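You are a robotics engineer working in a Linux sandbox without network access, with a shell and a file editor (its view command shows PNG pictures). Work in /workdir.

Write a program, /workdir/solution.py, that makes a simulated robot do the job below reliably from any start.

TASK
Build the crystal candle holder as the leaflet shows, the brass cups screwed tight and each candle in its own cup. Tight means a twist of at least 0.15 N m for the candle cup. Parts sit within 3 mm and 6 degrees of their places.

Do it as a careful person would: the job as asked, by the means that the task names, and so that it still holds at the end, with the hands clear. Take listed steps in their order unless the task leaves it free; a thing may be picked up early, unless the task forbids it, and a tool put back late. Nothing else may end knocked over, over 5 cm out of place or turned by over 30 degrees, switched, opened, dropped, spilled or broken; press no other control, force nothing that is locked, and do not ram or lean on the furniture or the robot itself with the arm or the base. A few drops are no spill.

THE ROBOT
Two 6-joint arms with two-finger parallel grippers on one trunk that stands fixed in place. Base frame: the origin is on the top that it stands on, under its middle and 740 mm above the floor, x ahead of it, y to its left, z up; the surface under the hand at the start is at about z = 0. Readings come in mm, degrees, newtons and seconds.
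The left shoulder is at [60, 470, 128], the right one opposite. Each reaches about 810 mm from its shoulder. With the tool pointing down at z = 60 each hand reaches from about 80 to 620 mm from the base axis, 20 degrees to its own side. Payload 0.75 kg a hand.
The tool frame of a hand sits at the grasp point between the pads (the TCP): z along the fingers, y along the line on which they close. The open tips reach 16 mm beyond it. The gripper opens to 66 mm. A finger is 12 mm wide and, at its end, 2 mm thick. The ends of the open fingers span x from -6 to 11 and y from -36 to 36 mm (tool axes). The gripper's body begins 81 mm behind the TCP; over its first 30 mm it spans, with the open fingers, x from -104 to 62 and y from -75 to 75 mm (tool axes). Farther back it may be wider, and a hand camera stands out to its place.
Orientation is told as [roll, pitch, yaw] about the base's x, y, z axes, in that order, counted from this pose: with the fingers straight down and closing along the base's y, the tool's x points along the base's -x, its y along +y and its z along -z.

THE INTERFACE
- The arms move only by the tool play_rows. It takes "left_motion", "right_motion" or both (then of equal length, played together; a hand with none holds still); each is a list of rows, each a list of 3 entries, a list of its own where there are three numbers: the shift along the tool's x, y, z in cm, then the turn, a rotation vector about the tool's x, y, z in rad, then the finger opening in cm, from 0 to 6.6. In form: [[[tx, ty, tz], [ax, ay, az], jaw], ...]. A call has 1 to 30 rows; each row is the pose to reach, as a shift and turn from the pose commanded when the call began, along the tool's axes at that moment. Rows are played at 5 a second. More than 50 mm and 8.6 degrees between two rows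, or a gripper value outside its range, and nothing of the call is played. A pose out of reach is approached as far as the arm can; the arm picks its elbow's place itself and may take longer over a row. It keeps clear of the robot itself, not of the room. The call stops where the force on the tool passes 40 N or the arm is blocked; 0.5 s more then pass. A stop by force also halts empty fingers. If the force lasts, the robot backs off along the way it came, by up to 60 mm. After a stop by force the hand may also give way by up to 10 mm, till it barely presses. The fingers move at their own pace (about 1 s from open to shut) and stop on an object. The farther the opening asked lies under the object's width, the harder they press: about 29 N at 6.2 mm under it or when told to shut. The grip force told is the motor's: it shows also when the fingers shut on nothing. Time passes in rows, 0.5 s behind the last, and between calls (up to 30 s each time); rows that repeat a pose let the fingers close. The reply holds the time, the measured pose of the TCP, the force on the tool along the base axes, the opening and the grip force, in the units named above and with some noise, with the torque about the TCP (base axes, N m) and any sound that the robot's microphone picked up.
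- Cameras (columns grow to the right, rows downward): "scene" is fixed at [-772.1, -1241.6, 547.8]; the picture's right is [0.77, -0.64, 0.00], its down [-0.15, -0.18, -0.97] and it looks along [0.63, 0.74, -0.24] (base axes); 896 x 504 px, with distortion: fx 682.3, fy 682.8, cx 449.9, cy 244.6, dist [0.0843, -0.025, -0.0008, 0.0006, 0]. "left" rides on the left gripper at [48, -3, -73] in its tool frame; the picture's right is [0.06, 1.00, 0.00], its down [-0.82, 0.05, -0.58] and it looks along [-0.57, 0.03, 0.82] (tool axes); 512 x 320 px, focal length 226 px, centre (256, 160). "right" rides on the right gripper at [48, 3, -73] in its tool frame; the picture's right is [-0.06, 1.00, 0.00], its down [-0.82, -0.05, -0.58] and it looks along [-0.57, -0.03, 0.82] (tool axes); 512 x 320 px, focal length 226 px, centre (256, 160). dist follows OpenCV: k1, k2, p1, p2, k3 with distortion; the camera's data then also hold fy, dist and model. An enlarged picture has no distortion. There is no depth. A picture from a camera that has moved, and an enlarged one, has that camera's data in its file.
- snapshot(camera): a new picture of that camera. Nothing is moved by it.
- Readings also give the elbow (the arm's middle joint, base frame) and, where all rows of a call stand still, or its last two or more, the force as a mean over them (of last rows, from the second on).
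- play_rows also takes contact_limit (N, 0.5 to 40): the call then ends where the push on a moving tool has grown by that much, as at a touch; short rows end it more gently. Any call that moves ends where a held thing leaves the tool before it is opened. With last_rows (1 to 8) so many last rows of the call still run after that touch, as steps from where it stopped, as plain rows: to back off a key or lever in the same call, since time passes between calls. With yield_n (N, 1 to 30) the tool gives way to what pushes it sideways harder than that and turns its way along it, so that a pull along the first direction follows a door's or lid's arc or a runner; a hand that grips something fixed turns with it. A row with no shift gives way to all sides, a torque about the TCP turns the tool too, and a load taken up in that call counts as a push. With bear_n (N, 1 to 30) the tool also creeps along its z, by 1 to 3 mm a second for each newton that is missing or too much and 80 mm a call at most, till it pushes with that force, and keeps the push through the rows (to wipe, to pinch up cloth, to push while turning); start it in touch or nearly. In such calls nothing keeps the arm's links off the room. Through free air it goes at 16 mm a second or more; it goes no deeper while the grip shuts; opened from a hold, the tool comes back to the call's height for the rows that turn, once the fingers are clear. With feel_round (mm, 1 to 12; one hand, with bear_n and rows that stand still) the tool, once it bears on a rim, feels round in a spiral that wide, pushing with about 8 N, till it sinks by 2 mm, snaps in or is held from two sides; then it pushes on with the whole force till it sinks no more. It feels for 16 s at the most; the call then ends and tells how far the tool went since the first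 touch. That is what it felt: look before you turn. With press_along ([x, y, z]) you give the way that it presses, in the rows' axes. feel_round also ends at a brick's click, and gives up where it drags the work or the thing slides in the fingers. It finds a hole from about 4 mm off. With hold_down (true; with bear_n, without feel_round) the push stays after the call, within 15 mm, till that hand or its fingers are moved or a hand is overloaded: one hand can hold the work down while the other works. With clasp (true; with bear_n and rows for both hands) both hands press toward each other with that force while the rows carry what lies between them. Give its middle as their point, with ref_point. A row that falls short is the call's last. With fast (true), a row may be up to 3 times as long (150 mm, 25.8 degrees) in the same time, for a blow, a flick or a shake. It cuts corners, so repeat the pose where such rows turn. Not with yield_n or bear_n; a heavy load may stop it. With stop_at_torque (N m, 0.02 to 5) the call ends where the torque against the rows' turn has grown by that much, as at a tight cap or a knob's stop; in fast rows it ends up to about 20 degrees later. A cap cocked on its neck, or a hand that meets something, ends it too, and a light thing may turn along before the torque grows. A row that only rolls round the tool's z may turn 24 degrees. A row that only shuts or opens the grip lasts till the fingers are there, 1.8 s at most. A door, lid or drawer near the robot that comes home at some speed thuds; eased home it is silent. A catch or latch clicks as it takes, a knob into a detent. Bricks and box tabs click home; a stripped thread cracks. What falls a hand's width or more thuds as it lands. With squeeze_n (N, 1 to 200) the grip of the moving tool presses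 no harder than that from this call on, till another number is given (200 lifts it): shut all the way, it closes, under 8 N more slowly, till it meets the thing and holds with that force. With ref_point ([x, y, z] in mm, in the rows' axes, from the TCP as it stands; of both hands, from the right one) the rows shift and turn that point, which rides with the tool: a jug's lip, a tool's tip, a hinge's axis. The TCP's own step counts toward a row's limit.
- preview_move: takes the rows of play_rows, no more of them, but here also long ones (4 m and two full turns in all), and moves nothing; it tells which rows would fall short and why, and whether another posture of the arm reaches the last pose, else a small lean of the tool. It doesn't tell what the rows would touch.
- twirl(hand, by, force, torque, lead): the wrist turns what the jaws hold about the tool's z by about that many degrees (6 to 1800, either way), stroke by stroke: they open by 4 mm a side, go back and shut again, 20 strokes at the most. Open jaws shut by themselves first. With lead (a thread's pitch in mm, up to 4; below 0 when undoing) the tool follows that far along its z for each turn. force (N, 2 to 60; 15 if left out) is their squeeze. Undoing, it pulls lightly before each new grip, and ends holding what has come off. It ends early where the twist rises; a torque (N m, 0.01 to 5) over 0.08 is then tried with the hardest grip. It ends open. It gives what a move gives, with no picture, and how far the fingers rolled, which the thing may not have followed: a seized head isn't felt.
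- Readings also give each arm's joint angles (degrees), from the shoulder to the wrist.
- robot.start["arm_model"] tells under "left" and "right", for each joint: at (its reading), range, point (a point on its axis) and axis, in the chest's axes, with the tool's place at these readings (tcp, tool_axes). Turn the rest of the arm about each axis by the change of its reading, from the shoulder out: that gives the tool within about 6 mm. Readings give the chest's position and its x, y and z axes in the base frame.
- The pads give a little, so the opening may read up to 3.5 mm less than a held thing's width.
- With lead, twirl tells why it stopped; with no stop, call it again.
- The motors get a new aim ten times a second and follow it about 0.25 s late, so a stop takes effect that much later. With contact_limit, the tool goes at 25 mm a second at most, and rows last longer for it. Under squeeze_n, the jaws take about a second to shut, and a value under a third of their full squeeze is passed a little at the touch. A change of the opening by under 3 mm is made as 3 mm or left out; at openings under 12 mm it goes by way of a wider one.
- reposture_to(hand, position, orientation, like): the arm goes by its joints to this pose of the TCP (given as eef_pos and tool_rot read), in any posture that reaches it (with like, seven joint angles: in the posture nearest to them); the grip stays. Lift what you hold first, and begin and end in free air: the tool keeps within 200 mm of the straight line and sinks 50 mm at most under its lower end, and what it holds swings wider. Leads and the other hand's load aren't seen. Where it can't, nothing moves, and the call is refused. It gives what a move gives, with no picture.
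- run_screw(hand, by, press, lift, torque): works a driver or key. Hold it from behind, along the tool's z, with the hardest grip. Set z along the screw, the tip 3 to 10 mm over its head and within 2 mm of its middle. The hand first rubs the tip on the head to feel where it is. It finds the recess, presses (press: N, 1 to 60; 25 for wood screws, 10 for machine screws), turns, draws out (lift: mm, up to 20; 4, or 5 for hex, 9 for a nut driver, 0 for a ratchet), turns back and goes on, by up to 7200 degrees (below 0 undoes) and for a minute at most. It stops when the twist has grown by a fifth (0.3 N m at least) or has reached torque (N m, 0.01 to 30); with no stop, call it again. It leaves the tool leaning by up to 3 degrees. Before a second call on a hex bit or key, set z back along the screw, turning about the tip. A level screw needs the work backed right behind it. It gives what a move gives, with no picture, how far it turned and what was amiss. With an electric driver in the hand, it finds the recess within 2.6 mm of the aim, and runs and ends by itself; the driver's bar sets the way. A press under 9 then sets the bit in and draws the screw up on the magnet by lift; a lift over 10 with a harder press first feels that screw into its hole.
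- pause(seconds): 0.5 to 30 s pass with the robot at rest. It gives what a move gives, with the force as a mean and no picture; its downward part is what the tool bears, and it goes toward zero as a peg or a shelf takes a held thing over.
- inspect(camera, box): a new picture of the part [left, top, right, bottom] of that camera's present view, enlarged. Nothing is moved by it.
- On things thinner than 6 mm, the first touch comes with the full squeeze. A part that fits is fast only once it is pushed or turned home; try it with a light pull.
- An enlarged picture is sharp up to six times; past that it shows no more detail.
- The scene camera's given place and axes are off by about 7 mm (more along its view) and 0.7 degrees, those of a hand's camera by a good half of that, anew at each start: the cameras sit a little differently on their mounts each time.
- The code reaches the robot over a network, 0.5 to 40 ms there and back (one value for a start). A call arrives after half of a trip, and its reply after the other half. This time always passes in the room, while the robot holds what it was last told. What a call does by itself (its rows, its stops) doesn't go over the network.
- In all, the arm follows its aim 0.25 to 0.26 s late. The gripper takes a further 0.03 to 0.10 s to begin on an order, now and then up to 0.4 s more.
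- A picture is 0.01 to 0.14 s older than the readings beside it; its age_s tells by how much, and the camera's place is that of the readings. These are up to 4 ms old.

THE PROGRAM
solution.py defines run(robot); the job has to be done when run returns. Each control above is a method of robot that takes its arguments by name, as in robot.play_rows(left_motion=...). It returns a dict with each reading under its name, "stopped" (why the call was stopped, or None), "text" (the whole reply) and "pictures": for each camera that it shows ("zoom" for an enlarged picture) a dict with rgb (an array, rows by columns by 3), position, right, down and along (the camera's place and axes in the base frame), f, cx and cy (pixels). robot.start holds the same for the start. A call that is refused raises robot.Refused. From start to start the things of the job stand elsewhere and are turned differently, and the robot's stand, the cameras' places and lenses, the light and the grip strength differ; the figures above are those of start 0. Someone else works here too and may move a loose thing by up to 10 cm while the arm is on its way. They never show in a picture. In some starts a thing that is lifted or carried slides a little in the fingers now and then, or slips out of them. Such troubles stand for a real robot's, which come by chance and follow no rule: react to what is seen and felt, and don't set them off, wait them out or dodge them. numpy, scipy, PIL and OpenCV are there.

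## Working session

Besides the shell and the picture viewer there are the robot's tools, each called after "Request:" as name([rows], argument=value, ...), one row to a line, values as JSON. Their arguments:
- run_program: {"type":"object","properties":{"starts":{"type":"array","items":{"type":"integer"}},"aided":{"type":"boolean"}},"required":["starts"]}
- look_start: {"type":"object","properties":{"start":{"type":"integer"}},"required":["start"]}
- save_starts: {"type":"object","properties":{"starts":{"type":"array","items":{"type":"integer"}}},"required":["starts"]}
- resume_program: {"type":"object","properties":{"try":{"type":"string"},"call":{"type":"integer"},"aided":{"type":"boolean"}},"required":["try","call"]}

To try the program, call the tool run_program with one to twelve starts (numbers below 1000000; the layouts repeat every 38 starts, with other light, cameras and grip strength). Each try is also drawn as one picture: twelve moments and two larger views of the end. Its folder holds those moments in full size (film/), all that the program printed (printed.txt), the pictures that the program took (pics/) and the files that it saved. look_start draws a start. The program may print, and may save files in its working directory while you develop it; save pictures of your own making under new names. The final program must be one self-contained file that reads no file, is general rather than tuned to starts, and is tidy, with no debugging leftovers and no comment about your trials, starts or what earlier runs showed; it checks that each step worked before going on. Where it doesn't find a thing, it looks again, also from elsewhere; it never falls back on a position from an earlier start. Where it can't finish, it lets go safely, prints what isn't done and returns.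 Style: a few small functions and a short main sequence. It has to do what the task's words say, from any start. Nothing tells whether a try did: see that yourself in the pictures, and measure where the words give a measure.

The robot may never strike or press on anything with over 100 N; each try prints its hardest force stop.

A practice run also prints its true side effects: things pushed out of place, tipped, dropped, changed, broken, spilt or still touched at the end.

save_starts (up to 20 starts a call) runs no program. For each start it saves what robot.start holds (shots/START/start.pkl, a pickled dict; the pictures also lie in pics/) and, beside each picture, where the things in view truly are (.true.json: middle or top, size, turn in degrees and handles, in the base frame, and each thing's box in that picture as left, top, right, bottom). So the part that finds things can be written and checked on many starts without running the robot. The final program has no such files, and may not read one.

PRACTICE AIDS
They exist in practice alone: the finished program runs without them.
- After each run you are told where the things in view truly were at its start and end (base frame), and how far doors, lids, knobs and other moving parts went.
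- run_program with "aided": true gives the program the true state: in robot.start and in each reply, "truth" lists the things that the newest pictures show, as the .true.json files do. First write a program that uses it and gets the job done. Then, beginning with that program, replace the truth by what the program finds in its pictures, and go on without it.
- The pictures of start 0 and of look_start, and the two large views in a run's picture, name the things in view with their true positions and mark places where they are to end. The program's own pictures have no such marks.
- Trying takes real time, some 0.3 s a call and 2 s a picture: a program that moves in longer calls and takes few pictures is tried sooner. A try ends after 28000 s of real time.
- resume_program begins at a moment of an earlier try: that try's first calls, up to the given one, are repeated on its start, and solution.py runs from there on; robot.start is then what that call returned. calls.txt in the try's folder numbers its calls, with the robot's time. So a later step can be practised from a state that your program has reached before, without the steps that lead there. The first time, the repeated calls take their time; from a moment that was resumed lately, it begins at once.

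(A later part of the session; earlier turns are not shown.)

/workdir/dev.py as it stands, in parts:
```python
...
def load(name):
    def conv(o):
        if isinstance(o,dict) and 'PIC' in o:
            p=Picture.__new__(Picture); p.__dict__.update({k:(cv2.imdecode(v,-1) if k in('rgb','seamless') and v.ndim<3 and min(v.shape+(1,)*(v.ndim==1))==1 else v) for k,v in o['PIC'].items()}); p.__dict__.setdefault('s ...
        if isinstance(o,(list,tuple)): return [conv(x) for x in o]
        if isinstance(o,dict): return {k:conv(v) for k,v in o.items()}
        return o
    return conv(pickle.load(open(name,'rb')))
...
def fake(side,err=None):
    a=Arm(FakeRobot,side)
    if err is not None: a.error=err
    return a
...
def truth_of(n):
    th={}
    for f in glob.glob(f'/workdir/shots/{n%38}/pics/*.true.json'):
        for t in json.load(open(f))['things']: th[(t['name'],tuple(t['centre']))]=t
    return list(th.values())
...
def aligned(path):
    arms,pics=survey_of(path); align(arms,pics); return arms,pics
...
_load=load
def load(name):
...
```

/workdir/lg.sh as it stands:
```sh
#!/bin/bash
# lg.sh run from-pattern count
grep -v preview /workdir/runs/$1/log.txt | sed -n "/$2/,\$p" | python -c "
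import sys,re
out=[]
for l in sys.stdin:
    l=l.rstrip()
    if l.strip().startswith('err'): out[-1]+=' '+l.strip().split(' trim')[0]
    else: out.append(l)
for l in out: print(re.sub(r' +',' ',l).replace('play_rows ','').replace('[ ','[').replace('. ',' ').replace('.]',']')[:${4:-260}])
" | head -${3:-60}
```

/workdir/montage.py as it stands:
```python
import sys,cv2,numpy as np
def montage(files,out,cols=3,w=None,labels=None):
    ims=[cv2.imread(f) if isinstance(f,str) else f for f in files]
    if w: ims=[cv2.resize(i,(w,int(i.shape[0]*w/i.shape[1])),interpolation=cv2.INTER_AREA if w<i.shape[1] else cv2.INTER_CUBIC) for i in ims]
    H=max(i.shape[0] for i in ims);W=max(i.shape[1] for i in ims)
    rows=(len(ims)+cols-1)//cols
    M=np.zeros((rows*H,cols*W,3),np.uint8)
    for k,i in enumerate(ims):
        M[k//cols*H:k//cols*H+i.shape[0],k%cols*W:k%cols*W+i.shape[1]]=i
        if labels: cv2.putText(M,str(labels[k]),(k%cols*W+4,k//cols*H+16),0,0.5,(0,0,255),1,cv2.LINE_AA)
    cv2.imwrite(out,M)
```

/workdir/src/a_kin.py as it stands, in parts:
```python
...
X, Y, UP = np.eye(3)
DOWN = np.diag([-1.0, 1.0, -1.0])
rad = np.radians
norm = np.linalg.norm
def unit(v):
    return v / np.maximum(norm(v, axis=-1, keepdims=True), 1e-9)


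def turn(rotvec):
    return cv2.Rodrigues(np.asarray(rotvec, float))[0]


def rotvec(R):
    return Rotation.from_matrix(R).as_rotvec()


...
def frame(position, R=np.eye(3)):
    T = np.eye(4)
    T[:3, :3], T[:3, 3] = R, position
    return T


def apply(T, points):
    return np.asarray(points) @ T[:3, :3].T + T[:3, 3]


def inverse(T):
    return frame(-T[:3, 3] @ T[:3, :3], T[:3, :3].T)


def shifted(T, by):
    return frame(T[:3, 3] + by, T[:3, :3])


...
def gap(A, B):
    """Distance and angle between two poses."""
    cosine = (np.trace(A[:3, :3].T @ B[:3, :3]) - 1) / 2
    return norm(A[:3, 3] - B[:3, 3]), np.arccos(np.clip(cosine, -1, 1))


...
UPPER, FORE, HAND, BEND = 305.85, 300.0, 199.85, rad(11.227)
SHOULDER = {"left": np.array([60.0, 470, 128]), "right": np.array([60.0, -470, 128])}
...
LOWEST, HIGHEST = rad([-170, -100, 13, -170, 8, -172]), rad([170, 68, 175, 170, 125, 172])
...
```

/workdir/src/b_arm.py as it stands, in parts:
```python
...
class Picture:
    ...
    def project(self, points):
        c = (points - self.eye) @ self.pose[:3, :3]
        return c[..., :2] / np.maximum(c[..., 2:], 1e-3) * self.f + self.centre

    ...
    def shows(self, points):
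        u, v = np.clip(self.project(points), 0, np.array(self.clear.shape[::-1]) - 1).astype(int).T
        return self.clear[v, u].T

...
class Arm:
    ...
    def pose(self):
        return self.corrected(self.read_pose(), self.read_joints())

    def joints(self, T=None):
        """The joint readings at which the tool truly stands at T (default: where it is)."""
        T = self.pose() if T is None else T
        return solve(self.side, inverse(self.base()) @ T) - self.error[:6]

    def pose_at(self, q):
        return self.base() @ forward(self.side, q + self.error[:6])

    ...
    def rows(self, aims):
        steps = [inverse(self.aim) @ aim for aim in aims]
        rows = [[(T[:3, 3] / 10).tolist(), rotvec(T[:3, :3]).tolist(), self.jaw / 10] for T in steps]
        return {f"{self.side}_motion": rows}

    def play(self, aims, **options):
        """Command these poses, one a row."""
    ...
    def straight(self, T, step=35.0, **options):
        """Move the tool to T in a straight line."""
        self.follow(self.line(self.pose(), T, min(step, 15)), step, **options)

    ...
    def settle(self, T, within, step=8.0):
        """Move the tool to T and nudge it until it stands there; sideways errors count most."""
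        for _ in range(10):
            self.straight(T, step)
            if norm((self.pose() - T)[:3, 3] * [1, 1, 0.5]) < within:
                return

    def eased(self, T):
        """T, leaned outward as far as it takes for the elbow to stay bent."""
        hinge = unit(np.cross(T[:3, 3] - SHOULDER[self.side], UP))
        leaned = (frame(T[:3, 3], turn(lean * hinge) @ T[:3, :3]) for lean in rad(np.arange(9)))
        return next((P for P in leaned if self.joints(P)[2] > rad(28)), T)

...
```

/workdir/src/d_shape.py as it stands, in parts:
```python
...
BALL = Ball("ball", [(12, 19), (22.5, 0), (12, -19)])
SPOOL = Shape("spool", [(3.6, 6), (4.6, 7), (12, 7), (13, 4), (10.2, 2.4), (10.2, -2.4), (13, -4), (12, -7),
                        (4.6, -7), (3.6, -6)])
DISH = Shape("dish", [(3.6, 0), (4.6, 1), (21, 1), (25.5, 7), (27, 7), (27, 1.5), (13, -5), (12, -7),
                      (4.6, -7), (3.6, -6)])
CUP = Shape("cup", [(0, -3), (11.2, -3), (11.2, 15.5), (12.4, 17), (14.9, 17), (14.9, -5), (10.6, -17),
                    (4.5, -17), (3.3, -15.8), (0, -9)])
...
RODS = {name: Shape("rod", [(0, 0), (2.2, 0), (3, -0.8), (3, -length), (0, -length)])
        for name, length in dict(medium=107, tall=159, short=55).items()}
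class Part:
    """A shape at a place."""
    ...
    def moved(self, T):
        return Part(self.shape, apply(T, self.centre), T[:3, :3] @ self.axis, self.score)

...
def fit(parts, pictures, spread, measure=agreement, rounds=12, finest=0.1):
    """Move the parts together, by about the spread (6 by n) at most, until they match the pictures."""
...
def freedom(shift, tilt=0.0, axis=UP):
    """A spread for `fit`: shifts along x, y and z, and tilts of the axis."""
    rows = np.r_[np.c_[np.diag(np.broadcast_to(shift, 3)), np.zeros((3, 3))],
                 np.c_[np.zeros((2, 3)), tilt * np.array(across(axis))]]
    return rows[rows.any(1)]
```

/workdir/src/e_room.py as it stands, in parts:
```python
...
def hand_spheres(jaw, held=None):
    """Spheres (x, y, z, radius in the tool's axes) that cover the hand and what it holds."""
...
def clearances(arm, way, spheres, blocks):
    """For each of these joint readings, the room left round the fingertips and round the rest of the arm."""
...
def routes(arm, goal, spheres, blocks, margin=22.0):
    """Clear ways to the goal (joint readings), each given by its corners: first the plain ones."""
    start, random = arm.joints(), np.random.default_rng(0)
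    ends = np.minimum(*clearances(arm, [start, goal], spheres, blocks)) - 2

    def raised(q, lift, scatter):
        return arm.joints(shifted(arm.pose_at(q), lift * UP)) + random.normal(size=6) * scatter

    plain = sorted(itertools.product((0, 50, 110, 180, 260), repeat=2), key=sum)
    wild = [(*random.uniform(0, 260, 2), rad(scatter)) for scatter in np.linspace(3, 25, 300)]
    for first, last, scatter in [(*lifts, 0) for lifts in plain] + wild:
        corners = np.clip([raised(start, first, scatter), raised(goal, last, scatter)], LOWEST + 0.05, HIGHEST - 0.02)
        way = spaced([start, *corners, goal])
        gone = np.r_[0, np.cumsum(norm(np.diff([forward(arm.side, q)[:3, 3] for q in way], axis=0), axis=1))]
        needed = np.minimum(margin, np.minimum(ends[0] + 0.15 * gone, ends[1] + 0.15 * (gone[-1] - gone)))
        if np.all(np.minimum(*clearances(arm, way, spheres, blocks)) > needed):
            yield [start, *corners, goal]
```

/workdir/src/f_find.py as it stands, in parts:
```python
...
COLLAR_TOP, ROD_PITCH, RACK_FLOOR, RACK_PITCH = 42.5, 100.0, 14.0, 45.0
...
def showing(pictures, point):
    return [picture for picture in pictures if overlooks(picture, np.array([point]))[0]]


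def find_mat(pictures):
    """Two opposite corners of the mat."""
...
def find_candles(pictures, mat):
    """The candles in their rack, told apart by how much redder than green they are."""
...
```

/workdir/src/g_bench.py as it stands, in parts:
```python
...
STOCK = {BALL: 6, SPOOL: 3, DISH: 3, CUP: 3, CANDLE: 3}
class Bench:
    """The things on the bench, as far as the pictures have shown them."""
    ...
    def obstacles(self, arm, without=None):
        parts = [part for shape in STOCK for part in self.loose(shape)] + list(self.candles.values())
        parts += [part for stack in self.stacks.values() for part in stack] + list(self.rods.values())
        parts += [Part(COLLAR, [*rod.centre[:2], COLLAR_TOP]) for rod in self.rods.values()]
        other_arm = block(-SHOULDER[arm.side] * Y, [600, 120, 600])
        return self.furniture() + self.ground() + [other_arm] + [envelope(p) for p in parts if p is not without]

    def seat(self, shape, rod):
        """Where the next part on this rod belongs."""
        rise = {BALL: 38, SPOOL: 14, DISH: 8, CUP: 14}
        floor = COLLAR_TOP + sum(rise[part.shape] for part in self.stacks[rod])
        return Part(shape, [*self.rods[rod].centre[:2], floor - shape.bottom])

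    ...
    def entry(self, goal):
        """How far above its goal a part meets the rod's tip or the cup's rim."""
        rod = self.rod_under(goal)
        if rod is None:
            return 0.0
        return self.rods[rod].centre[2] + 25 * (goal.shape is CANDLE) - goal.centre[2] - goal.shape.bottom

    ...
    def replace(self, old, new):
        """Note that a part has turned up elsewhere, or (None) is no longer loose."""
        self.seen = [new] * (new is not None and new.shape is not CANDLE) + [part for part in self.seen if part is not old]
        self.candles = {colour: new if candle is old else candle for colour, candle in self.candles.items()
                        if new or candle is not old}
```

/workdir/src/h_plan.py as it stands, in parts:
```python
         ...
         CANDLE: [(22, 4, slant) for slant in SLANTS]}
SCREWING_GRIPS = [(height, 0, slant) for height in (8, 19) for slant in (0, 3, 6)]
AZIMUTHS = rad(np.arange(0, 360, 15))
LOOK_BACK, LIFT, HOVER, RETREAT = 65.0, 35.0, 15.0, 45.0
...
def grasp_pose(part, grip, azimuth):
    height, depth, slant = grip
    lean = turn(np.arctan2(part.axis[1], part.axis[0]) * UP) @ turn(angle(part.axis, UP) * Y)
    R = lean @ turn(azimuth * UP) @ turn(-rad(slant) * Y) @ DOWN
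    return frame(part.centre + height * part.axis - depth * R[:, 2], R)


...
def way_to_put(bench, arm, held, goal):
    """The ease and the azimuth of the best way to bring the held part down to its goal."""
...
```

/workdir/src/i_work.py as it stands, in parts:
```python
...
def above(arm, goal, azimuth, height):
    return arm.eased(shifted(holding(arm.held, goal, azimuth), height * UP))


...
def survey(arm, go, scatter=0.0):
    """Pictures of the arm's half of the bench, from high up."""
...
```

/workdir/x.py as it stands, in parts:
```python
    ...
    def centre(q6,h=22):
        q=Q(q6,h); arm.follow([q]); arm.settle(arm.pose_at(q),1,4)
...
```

```bash
cd /workdir && cat >> dev.py <<'E'
def state_of(run,call):
    S={s.name:s for s in STOCK}
    def conv(o):
        if isinstance(o,dict) and 'PART' in o:
            n,c,ax,sc=o['PART']; return Part(S[n] if n in S else min(RODS.values(),key=lambda r:abs(COLLAR_TOP-r.bottom-c[2])),c,ax,sc)
        if isinstance(o,list): return [conv(x) for x in o]
        if isinstance(o,dict): return {k:conv(v) for k,v in o.items()}
        return o
    D=conv(pickle.load(open(f'/workdir/runs/{run}/states/{call}.pkl','rb')) if call else _load(run))
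    B=Bench.__new__(Bench); B.__dict__.update(D['bench'])
    if not call: return B,D['pics']
    arms=[fake(s) for s in SHOULDER]
    for a,d in zip(arms,D['arms']): a.__dict__.update(d)
    return B,arms
E
cat > t7.py <<'E'
from dev import *
for f in sorted(glob.glob('runs/01[789]*/stock*.pkl')):
    B,pics=state_of(f,0); print(f)
    for rod,st in B.stacks.items():
        out=[]
        for tag,g in [('IN',p) for p in st[-1:]]+[('no',B.seat(s,rod)) for s in (BALL,SPOOL,DISH,CUP)]:
            V=showing(pics,g.centre); r=fit([g],V,freedom([1,1,1]))[0]; out.append(f'{tag} {g.shape.name} {r.score:.2f} {r.centre[2]-g.centre[2]:.1f}')
        print('  ',rod,len(V),' | '.join(out))
E
python t7.py; grep -v '^    ' runs/019_start38/log.txt | grep -B3 'no free way' | cut -c1-200 | head -30
```

```text
runs/019_start38/stock1001.pkl
   medium 3 IN cup 0.53 1.8 | no ball 0.08 0.3 | no spool 0.15 3.6 | no dish 0.11 -3.8 | no cup 0.13 -5.9
   tall 2 IN dish 0.45 -0.4 | no ball 0.14 -3.8 | no spool 0.04 0.3 | no dish 0.17 -2.9 | no cup 0.03 -0.9
   short 7 IN cup 0.51 0.5 | no ball 0.09 -2.5 | no spool 0.18 3.6 | no dish 0.13 -1.4 | no cup 0.14 -5.3
runs/019_start5/stock457.pkl
   medium 3 IN ball 0.24 -0.1 | no ball 0.04 2.2 | no spool 0.06 -3.3 | no dish 0.05 0.1 | no cup 0.01 -2.4
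   tall 5 IN ball 0.24 0.6 | no ball 0.02 0.6 | no spool 0.03 -2.1 | no dish -0.01 -2.8 | no cup -0.01 -1.6
   short 6 IN ball 0.29 0.5 | no ball 0.02 1.1 | no spool 0.04 -3.1 | no dish 0.02 -7.7 | no cup 0.03 -0.1
  plan 0.65 left spool [212.  141.6  16.4] ax [0. 0. 1.] s 0.52 slant 0 -> [355.1 125.7  87.5]
  locate spool [211.4 141.5  16.1] ax [0. 0. 1.] s 0.61 moved [-0.55 -0.13 -0.26]
  locate spool [211.5 141.3  15.8] ax [0. 0. 1.] s 0.52 moved [ 0.05 -0.17 -0.31]
  !! put: the left arm has no free way
--
  plan 0.63 left spool [368.1 337.4  16. ] ax [0. 0. 1.] s 0.46 slant 0 -> [355.1 125.7  87.5]
  locate spool [367.8 337.5  16.4] ax [0. 0. 1.] s 0.53 moved [-0.24  0.08  0.36]
  locate spool [367.7 337.2  16.3] ax [0.02 0.04 1.  ] s 0.53 moved [-0.15 -0.27 -0.12]
  !! put: the left arm has no free way
--
  plan 0.63 left spool [130.   0.   7.] ax [0. 0. 1.] s 0.00 slant 0 -> [355.1 125.7  87.5]
  locate spool [128.5   0.4   6.6] ax [0. 0. 1.] s 0.56 moved [-1.52  0.43 -0.39]
  locate spool [128.5   0.4   6.9] ax [0. 0. 1.] s 0.51 moved [ 0.04 -0.04  0.31]
  !! put: the left arm has no free way
--
  plan 0.50 left spool [130.   0.   7.] ax [0. 0. 1.] s 0.00 slant 15 -> [355.1  25.7 139.5]
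  locate spool [129.9  -0.3   7. ] ax [0. 0. 1.] s 0.54 moved [-0.05 -0.33 -0.03]
  locate spool [129.9  -0.3   6.8] ax [0. 0. 1.] s 0.49 moved [-0.07  0.03 -0.16]
  !! put: the left arm has no free way
```

```bash
cd /workdir && cat > t7.py <<'E'
from dev import *
B,arms=state_of('019_start38',304); arm=arms[0]; goal=B.seat(SPOOL,'medium')
arm.held=goal.moved(inverse(grasp_pose(goal,(3,9,0),0))); e,az=way_to_put(B,arm,arm.held,goal); print(e,np.degrees(az))
hover=above(arm,goal,az,B.entry(goal)+HOVER); qg=arm.joints(hover); print(np.degrees(qg))
q0=arm.joints(frame([211,141,63],DOWN)); arm.pose=lambda:arm.pose_at(q0)
sp=hand_spheres(0,arm.held); bl=B.obstacles(arm)
print(clearances(arm,[q0,qg],sp,bl))
for up in range(0,120,15): print(up,[c.round(1) for c in clearances(arm,[arm.joints(shifted(hover,up*UP))],sp,bl)],np.degrees(arm.joints(shifted(hover,up*UP))).round())
print(len(list(itertools.islice(routes(arm,qg,sp,bl),12))))
E
python t7.py; ./lg.sh 019_start38 'STEP spool medium' 30 200 | tail -18;  sed -n '/STEP spool medium/,$p' runs/019_start38/log.txt | grep preview | head -3
```

```text
0.8000000000000018 225.0
[-48.92  18.75  72.9   -1.26  89.93  83.99]
(array([23.65, 18.02]), array([20.65, 15.  ]))
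0 [array([18.]), array([15.])] [-49.  19.  73.  -1.  90.  84.]
15 [array([33.]), array([30.])] [-49.  19.  70.  -1.  93.  84.]
30 [array([48.]), array([45.])] [-49.  19.  67.  -1.  96.  84.]
45 [array([63.]), array([60.])] [-49.  19.  64.  -1.  99.  84.]
60 [array([78.]), array([75.])] [-49.  20.  60.  -1. 102.  84.]
75 [array([93.]), array([90.])] [-49.  21.  56.  -1. 105.  84.]
90 [array([107.8]), array([99.3])] [-49.  22.  51.  -1. 109.  84.]
105 [array([116.4]), array([108.1])] [-49.  23.  45.  -1. 113.  84.]
12
 !! put: the left arm has no free way
RECOVER
 #328 t307 l pause {'seconds': 0.5} r0 p[211.4 142.1 59.2] q[-65 9 112 -1 61 128] F[0.5 -0.7 -2.3] M[-0.04 0 0 ] w24.1
 #329 t308 l reposture_to r0 p[211.9 141.6 59.4] q[-65 9 112 -1 61 128] F[0.6 -1.2 -0.5] M[-0.01 0 -0.01] w24.1
 #330 t309 l r3 p[211.4 142.9 72.4] q[-65 7 112 -1 63 128] F[-0.1 -0.6 -3.3] M[-0.03 -0.04 -0.01] w24.1 err [-0.5 1.3 -2 ]
 in hand spool [0.6 0.2 12.3] ax [0.02 0.01 -1 ] s 0.52 moved [-0.02 0.23 0.3 ] [0.33 -1.29 -0 ] world spool [211.9 142.6 60.1] ax [0.02 -0.02 1 ] s 0.52
 #333 t314 l r19 p[129.5 0.8 36.2] q[-81 30 83 -2 69 -23] F[-0.7 3.1 -0.1] M[0.06 -0.05 -0.05] w24.1 err [-0.7 1.7 1.9]
 in hand spool [1 0.2 12 ] ax [-0.01 0 -1 ] s 0.51 moved [0.4 -0.01 -0.24] [-0.14 1.73 0.01] world spool [129.1 2 24.2] ax [0.01 -0.02 1 ] s 0.51
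 #335 t315 l r3 p[132.1 -2.8 28.3] q[-81 30 84 -1 66 -23] F[0.1 -0.5 1 ] M[0.03 0.01 -0.07] w24.1 err [1.9 -1.9 2.3]
 #336 t316 l r1 p[131.5 -2.4 27.1] q[-81 30 85 -1 66 -23] F[1 -2.3 -0.3] M[-0.01 -0.07 -0.06] w24.1 err [1.3 -1.5 1 ]
 #337 t317 l r1 p[129.8 -1.9 25.7] q[-81 30 85 -1 66 -23] F[0.9 -4 -1.4] M[0.07 -0.03 0.04] w24.1 err [-0.4 -1 -0.3]
 #338 t318 l r2 p[129.9 -0.3 21.6] q[-81 30 86 -1 65 -23] F[0.1 -0.1 0.6] M[0.05 0.05 0.04] w24.1 err [-0.3 0.6 0.6]
 #339 t318 l r1 p[129.8 -0.2 20.1] q[-81 30 86 -1 64 -23] F[0.1 -0.6 1.1] M[0.04 0.06 0.05] w24.1 err [-0.1 0.1 2.1]
 #340 t319 l r1 p[129.8 -0.2 19.2] q[-81 31 86 -1 64 -23] F[-0.1 0.6 4.5] M[0.08 0.03 0.03] w24.1 err [-0.1 0.1 1.2]
 #341 t320 l r1 p[129.9 0.2 18.1] q[-81 31 86 -1 64 -23] F[-0.3 0.3 0.2] M[0.03 0.01 -0.06] w40.0
 #342 t322 l r6 p[129.6 3.5 58.5] q[-81 27 84 -1 71 -23] F[-0.2 0.7 -2.1] M[-0.03 -0.03 0.03] w40.0 err [0.1 2.8 -4.6]
 seat spool [128.7 -0.1 7.3] ax [-0.01 0.02 1 ] s 0.50 off [-1.27 -0.07 0.27]
 plan 0.63 left spool [368.1 337.4 16 ] ax [0 0 1] s 0.46 slant 0 -> [355.1 125.7 87.5]
    preview left hand would fall short: row 18, 19, 20, 21, 22, 23, 24, 25, 26, 27, 28, 29, 30 (row 18: joint 6 at its end (1 is at the shoulder); short by 5.0 mm and 136.0 degrees; another posture of the arm reaches the last pose)
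    preview left hand would fall short: row 19, 20, 21, 22, 23, 24, 25, 26, 27, 28, 29, 30 (row 19: joint 6 at its end (1 is at the shoulder); short by 4.0 mm and 133.0 degrees; another posture of the arm reaches the last pose)
    preview left hand would fall short: row 16, 17, 18, 19, 20, 21, 22, 23, 24, 25, 26, 27, 28, 29, 30 (row 16: joint 6 at its end (1 is at the shoulder); short by 5.0 mm and 134.0 degrees; another posture of the arm reaches the last pose)Traceback (most recent call last):
  File "<string>", line 8, in <module>
    for l in out: print(re.sub(r' +',' ',l).replace('play_rows ','').replace('[ ','[').replace('. ',' ').replace('.]',']')[:200])
                  ~~~~~^^^^^^^^^^^^^^^^^^^^^^^^^^^^^^^^^^^^^^^^^^^^^^^^^^^^^^^^^^^^^^^^^^^^^^^^^^^^^^^^^^^^^^^^^^^^^^^^^^^^^^^^^^
BrokenPipeError: [Errno 32] Broken pipe
```

```bash
cd /workdir && python - <<'E'
import re
def sub(f,a,b):
    s=open(f).read(); assert a in s,(f,a); open(f,'w').write(s.replace(a,b))
sub('src/b_arm.py','''        steps = [inverse(self.aim) @ aim for aim in aims]
        rows = [[(T[:3, 3] / 10).tolist(), rotvec(T[:3, :3]).tolist(), self.jaw / 10] for T in steps]
        return {f"{self.side}_motion": rows}
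''','''        rows, last = [], np.zeros(3)
        for T in inverse(self.aim) @ aims:
            short = rotvec(T[:3, :3])
            last = min(short, short - 2 * np.pi * unit(short), key=lambda way: norm(way - last))
            rows.append([(T[:3, 3] / 10).tolist(), last.tolist(), self.jaw / 10])
        return {f"{self.side}_motion": rows}
''')
sub('src/b_arm.py','''        for _ in range(10):
            self.straight(T, step)
            if norm((self.pose() - T)[:3, 3] * [1, 1, 0.5]) < within:
                return
''','''        for _ in range(10):
            if norm((self.pose() - T)[:3, 3] * [1, 1, 0.5]) < within and gap(self.pose(), T)[1] < rad(2):
                return
            self.straight(T, step)

    def roll(self, by, sink=0.0):
        """Turn the tool about its own axis while it sinks along it."""
        shares = np.linspace(0, 1, int(abs(by) / rad(23)) + 2)[1:]
        self.play([self.aim @ frame(share * sink * UP, turn(share * by * UP)) for share in shares])
''')
sub('src/e_room.py','''        return arm.joints(shifted(arm.pose_at(q), lift * UP)) + random.normal(size=6) * scatter
''','''        T = shifted(arm.pose_at(q), lift * UP)
        wrist = apply(T, -HAND * UP) - SHOULDER[arm.side]
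        T = shifted(T, -unit(wrist) * np.clip(norm(wrist) - 0.97 * (UPPER + FORE), 0, lift))
        return arm.joints(T) + random.normal(size=6) * scatter
''')
sub('src/e_room.py','''        corners = np.clip([raised(start, first, scatter), raised(goal, last, scatter)], LOWEST + 0.05, HIGHEST - 0.02)
''','''        corners = np.clip([raised(start, first, scatter), raised(goal, last, scatter)], LOWEST + 0.1, HIGHEST - 0.02)
''')
sub('src/h_plan.py','''SCREWING_GRIPS = [(height, 0, slant) for height in (8, 19) for slant in (0, 3, 6)]
''','')
E
cat > t7.py <<'E'
from dev import *
for f in sorted(glob.glob('runs/*/survey.pkl'))[-14:]:
  try:
    arms,pics=aligned(f); mat=find_mat(pics); C=find_candles(pics,mat); out=[]
    for k,c in C.items():
        spot=c.centre+28*UP
        col=np.array([p.rgb[tuple(p.project(spot)[::-1].astype(int))] for p in showing(pics,spot)])+1.
        out.append(f'{k} {np.median(col,0)} {np.median(col[:,0]/col[:,1]):.2f} s{c.score:.2f}')
    print(f[5:16],*out,flush=True)
  except Exception as e: print(f,e)
E
python t7.py
```

```text
014_start0/ green [227.5 255.  235. ] 0.90 s0.28 cream [256. 256. 256.] 1.00 s0.35 pink [255. 239. 243.] 1.07 s0.33
014_start12 green [177. 225. 201.] 0.79 s0.33 cream [213. 231. 237.] 0.93 s0.34 pink [231. 204. 208.] 1.04 s0.35
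014_start13 green [183.5 218.5 184.5] 0.85 s0.29 cream [235. 241. 240.] 0.97 s0.34 pink [229. 203. 206.] 1.18 s0.35
014_start23 green [172. 207. 176.] 0.87 s0.31 cream [230.  229.  228.5] 1.00 s0.36 pink [232. 195. 192.] 1.12 s0.32
014_start27 green [191. 226. 192.] 0.85 s0.29 cream [255.5 256.  255.5] 1.00 s0.36 pink [251.  212.5 210. ] 1.18 s0.31
014_start3/ green [187. 218. 195.] 0.87 s0.33 cream [228.5 232.  236.5] 0.99 s0.39 pink [230.5 212.  216.5] 1.11 s0.33
015_start38 green [195. 223. 178.] 0.88 s0.31 cream [254.5 253.5 246.5] 1.00 s0.37 pink [256. 221. 212.] 1.16 s0.34
015_start41 green [234.  256.  243.5] 0.91 s0.33 cream [256. 256. 256.] 1.00 s0.39 pink [255.5 255.  255.5] 1.00 s0.33
017_start38 green [203.5 234.  190.5] 0.87 s0.32 cream [255.5 253.5 248. ] 1.00 s0.37 pink [254. 217. 208.] 1.18 s0.33
017_start41 green [235. 256. 242.] 0.92 s0.32 cream [256. 256. 256.] 1.00 s0.39 pink [255.5 255.  255. ] 1.00 s0.34
017_start5/ green [168. 209. 181.] 0.78 s0.30 cream [254. 253. 254.] 1.00 s0.32 pink [207. 182. 192.] 1.14 s0.34
019_start38 green [208.5 239.5 196.5] 0.88 s0.31 cream [255.  255.5 254. ] 1.00 s0.37 pink [253. 207. 203.] 1.21 s0.33
019_start41 green [215. 253. 221.] 0.86 s0.33 cream [256. 256. 256.] 1.00 s0.39 pink [256.  250.  253.5] 1.02 s0.34
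019_start5/ green [161. 200. 172.] 0.79 s0.30 cream [252.5 254.  255. ] 0.99 s0.33 pink [217. 186. 195.] 1.14 s0.34
```

```bash
cd /workdir && cat > t7.py <<'E'
from dev import *
def redness(candle,pictures):
    colours=[]
    for picture in pictures:
        points=candle.centre+np.linspace(0,38,12)[:,None,None]*candle.axis+np.linspace(-6,6,5)[:,None]*unit(np.cross(candle.axis,picture.eye-candle.centre))
        u,v=picture.project(points.reshape(-1,3)[picture.shows(points.reshape(-1,3))]).astype(int).T
        colours+=list(picture.rgb[v,u])
    c=np.array(colours)+1.; ok=c.max(1)<245
    return np.median(c[ok,0]/c[ok,1]),ok.sum(),len(ok)
for f in sorted(glob.glob('runs/*/survey.pkl'))[-14:]:
    arms,pics=aligned(f); mat=find_mat(pics); C=find_candles(pics,mat); out=[]
    for k,c in C.items():
        r=redness(c,pics); out.append(f'{k} y{c.centre[1]-C["green"].centre[1]:.0f} {r[0]:.2f} {r[1]}/{r[2]}')
    print(f[5:16],*out,flush=True)
E
python t7.py; python - <<'E'
from dev import *
print({tuple(sorted((round(t['centre'][1]),t['name'][:5]) for t in truth_of(n) if t['name'].endswith(' candle'))[i][1] for i in range(3)) for n in range(38) if len([t for t in truth_of(n) if t['name'].endswith(' candle')])==3})
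E
```

```text
014_start0/ green y0 0.86 379/644 cream y-45 1.00 78/697 pink y45 1.29 210/619
014_start12 green y0 0.79 543/557 cream y-45 0.93 357/468 pink y45 1.17 528/598
014_start13 green y0 0.85 574/635 cream y-45 0.98 452/653 pink y45 1.24 561/679
014_start23 green y0 0.86 599/613 cream y-45 1.00 546/667 pink y45 1.24 606/646
014_start27 green y0 0.85 554/638 cream y-45 1.01 95/650 pink y45 1.27 396/677
014_start3/ green y0 0.86 567/588 cream y-45 0.99 411/553 pink y45 1.21 493/599
015_start38 green y0 0.87 573/710 cream y-45 1.01 172/712 pink y45 1.31 330/641
015_start41 green y0 0.86 287/542 cream y-45 1.01 108/519 pink y45 1.29 190/570
017_start38 green y0 0.88 568/707 cream y-45 1.01 179/731 pink y45 1.31 330/642
017_start41 green y0 0.86 287/545 cream y-45 1.01 107/517 pink y45 1.28 176/562
017_start5/ green y0 0.79 599/670 cream y-45 0.91 242/620 pink y45 1.18 572/653
019_start38 green y0 0.87 539/705 cream y-45 1.01 133/721 pink y45 1.32 284/644
019_start41 green y0 0.85 301/544 cream y-45 1.01 56/519 pink y45 1.29 158/566
019_start5/ green y0 0.79 600/667 cream y-45 0.92 237/615 pink y45 1.18 586/650
{('cream', 'green', 'pink ')}
```

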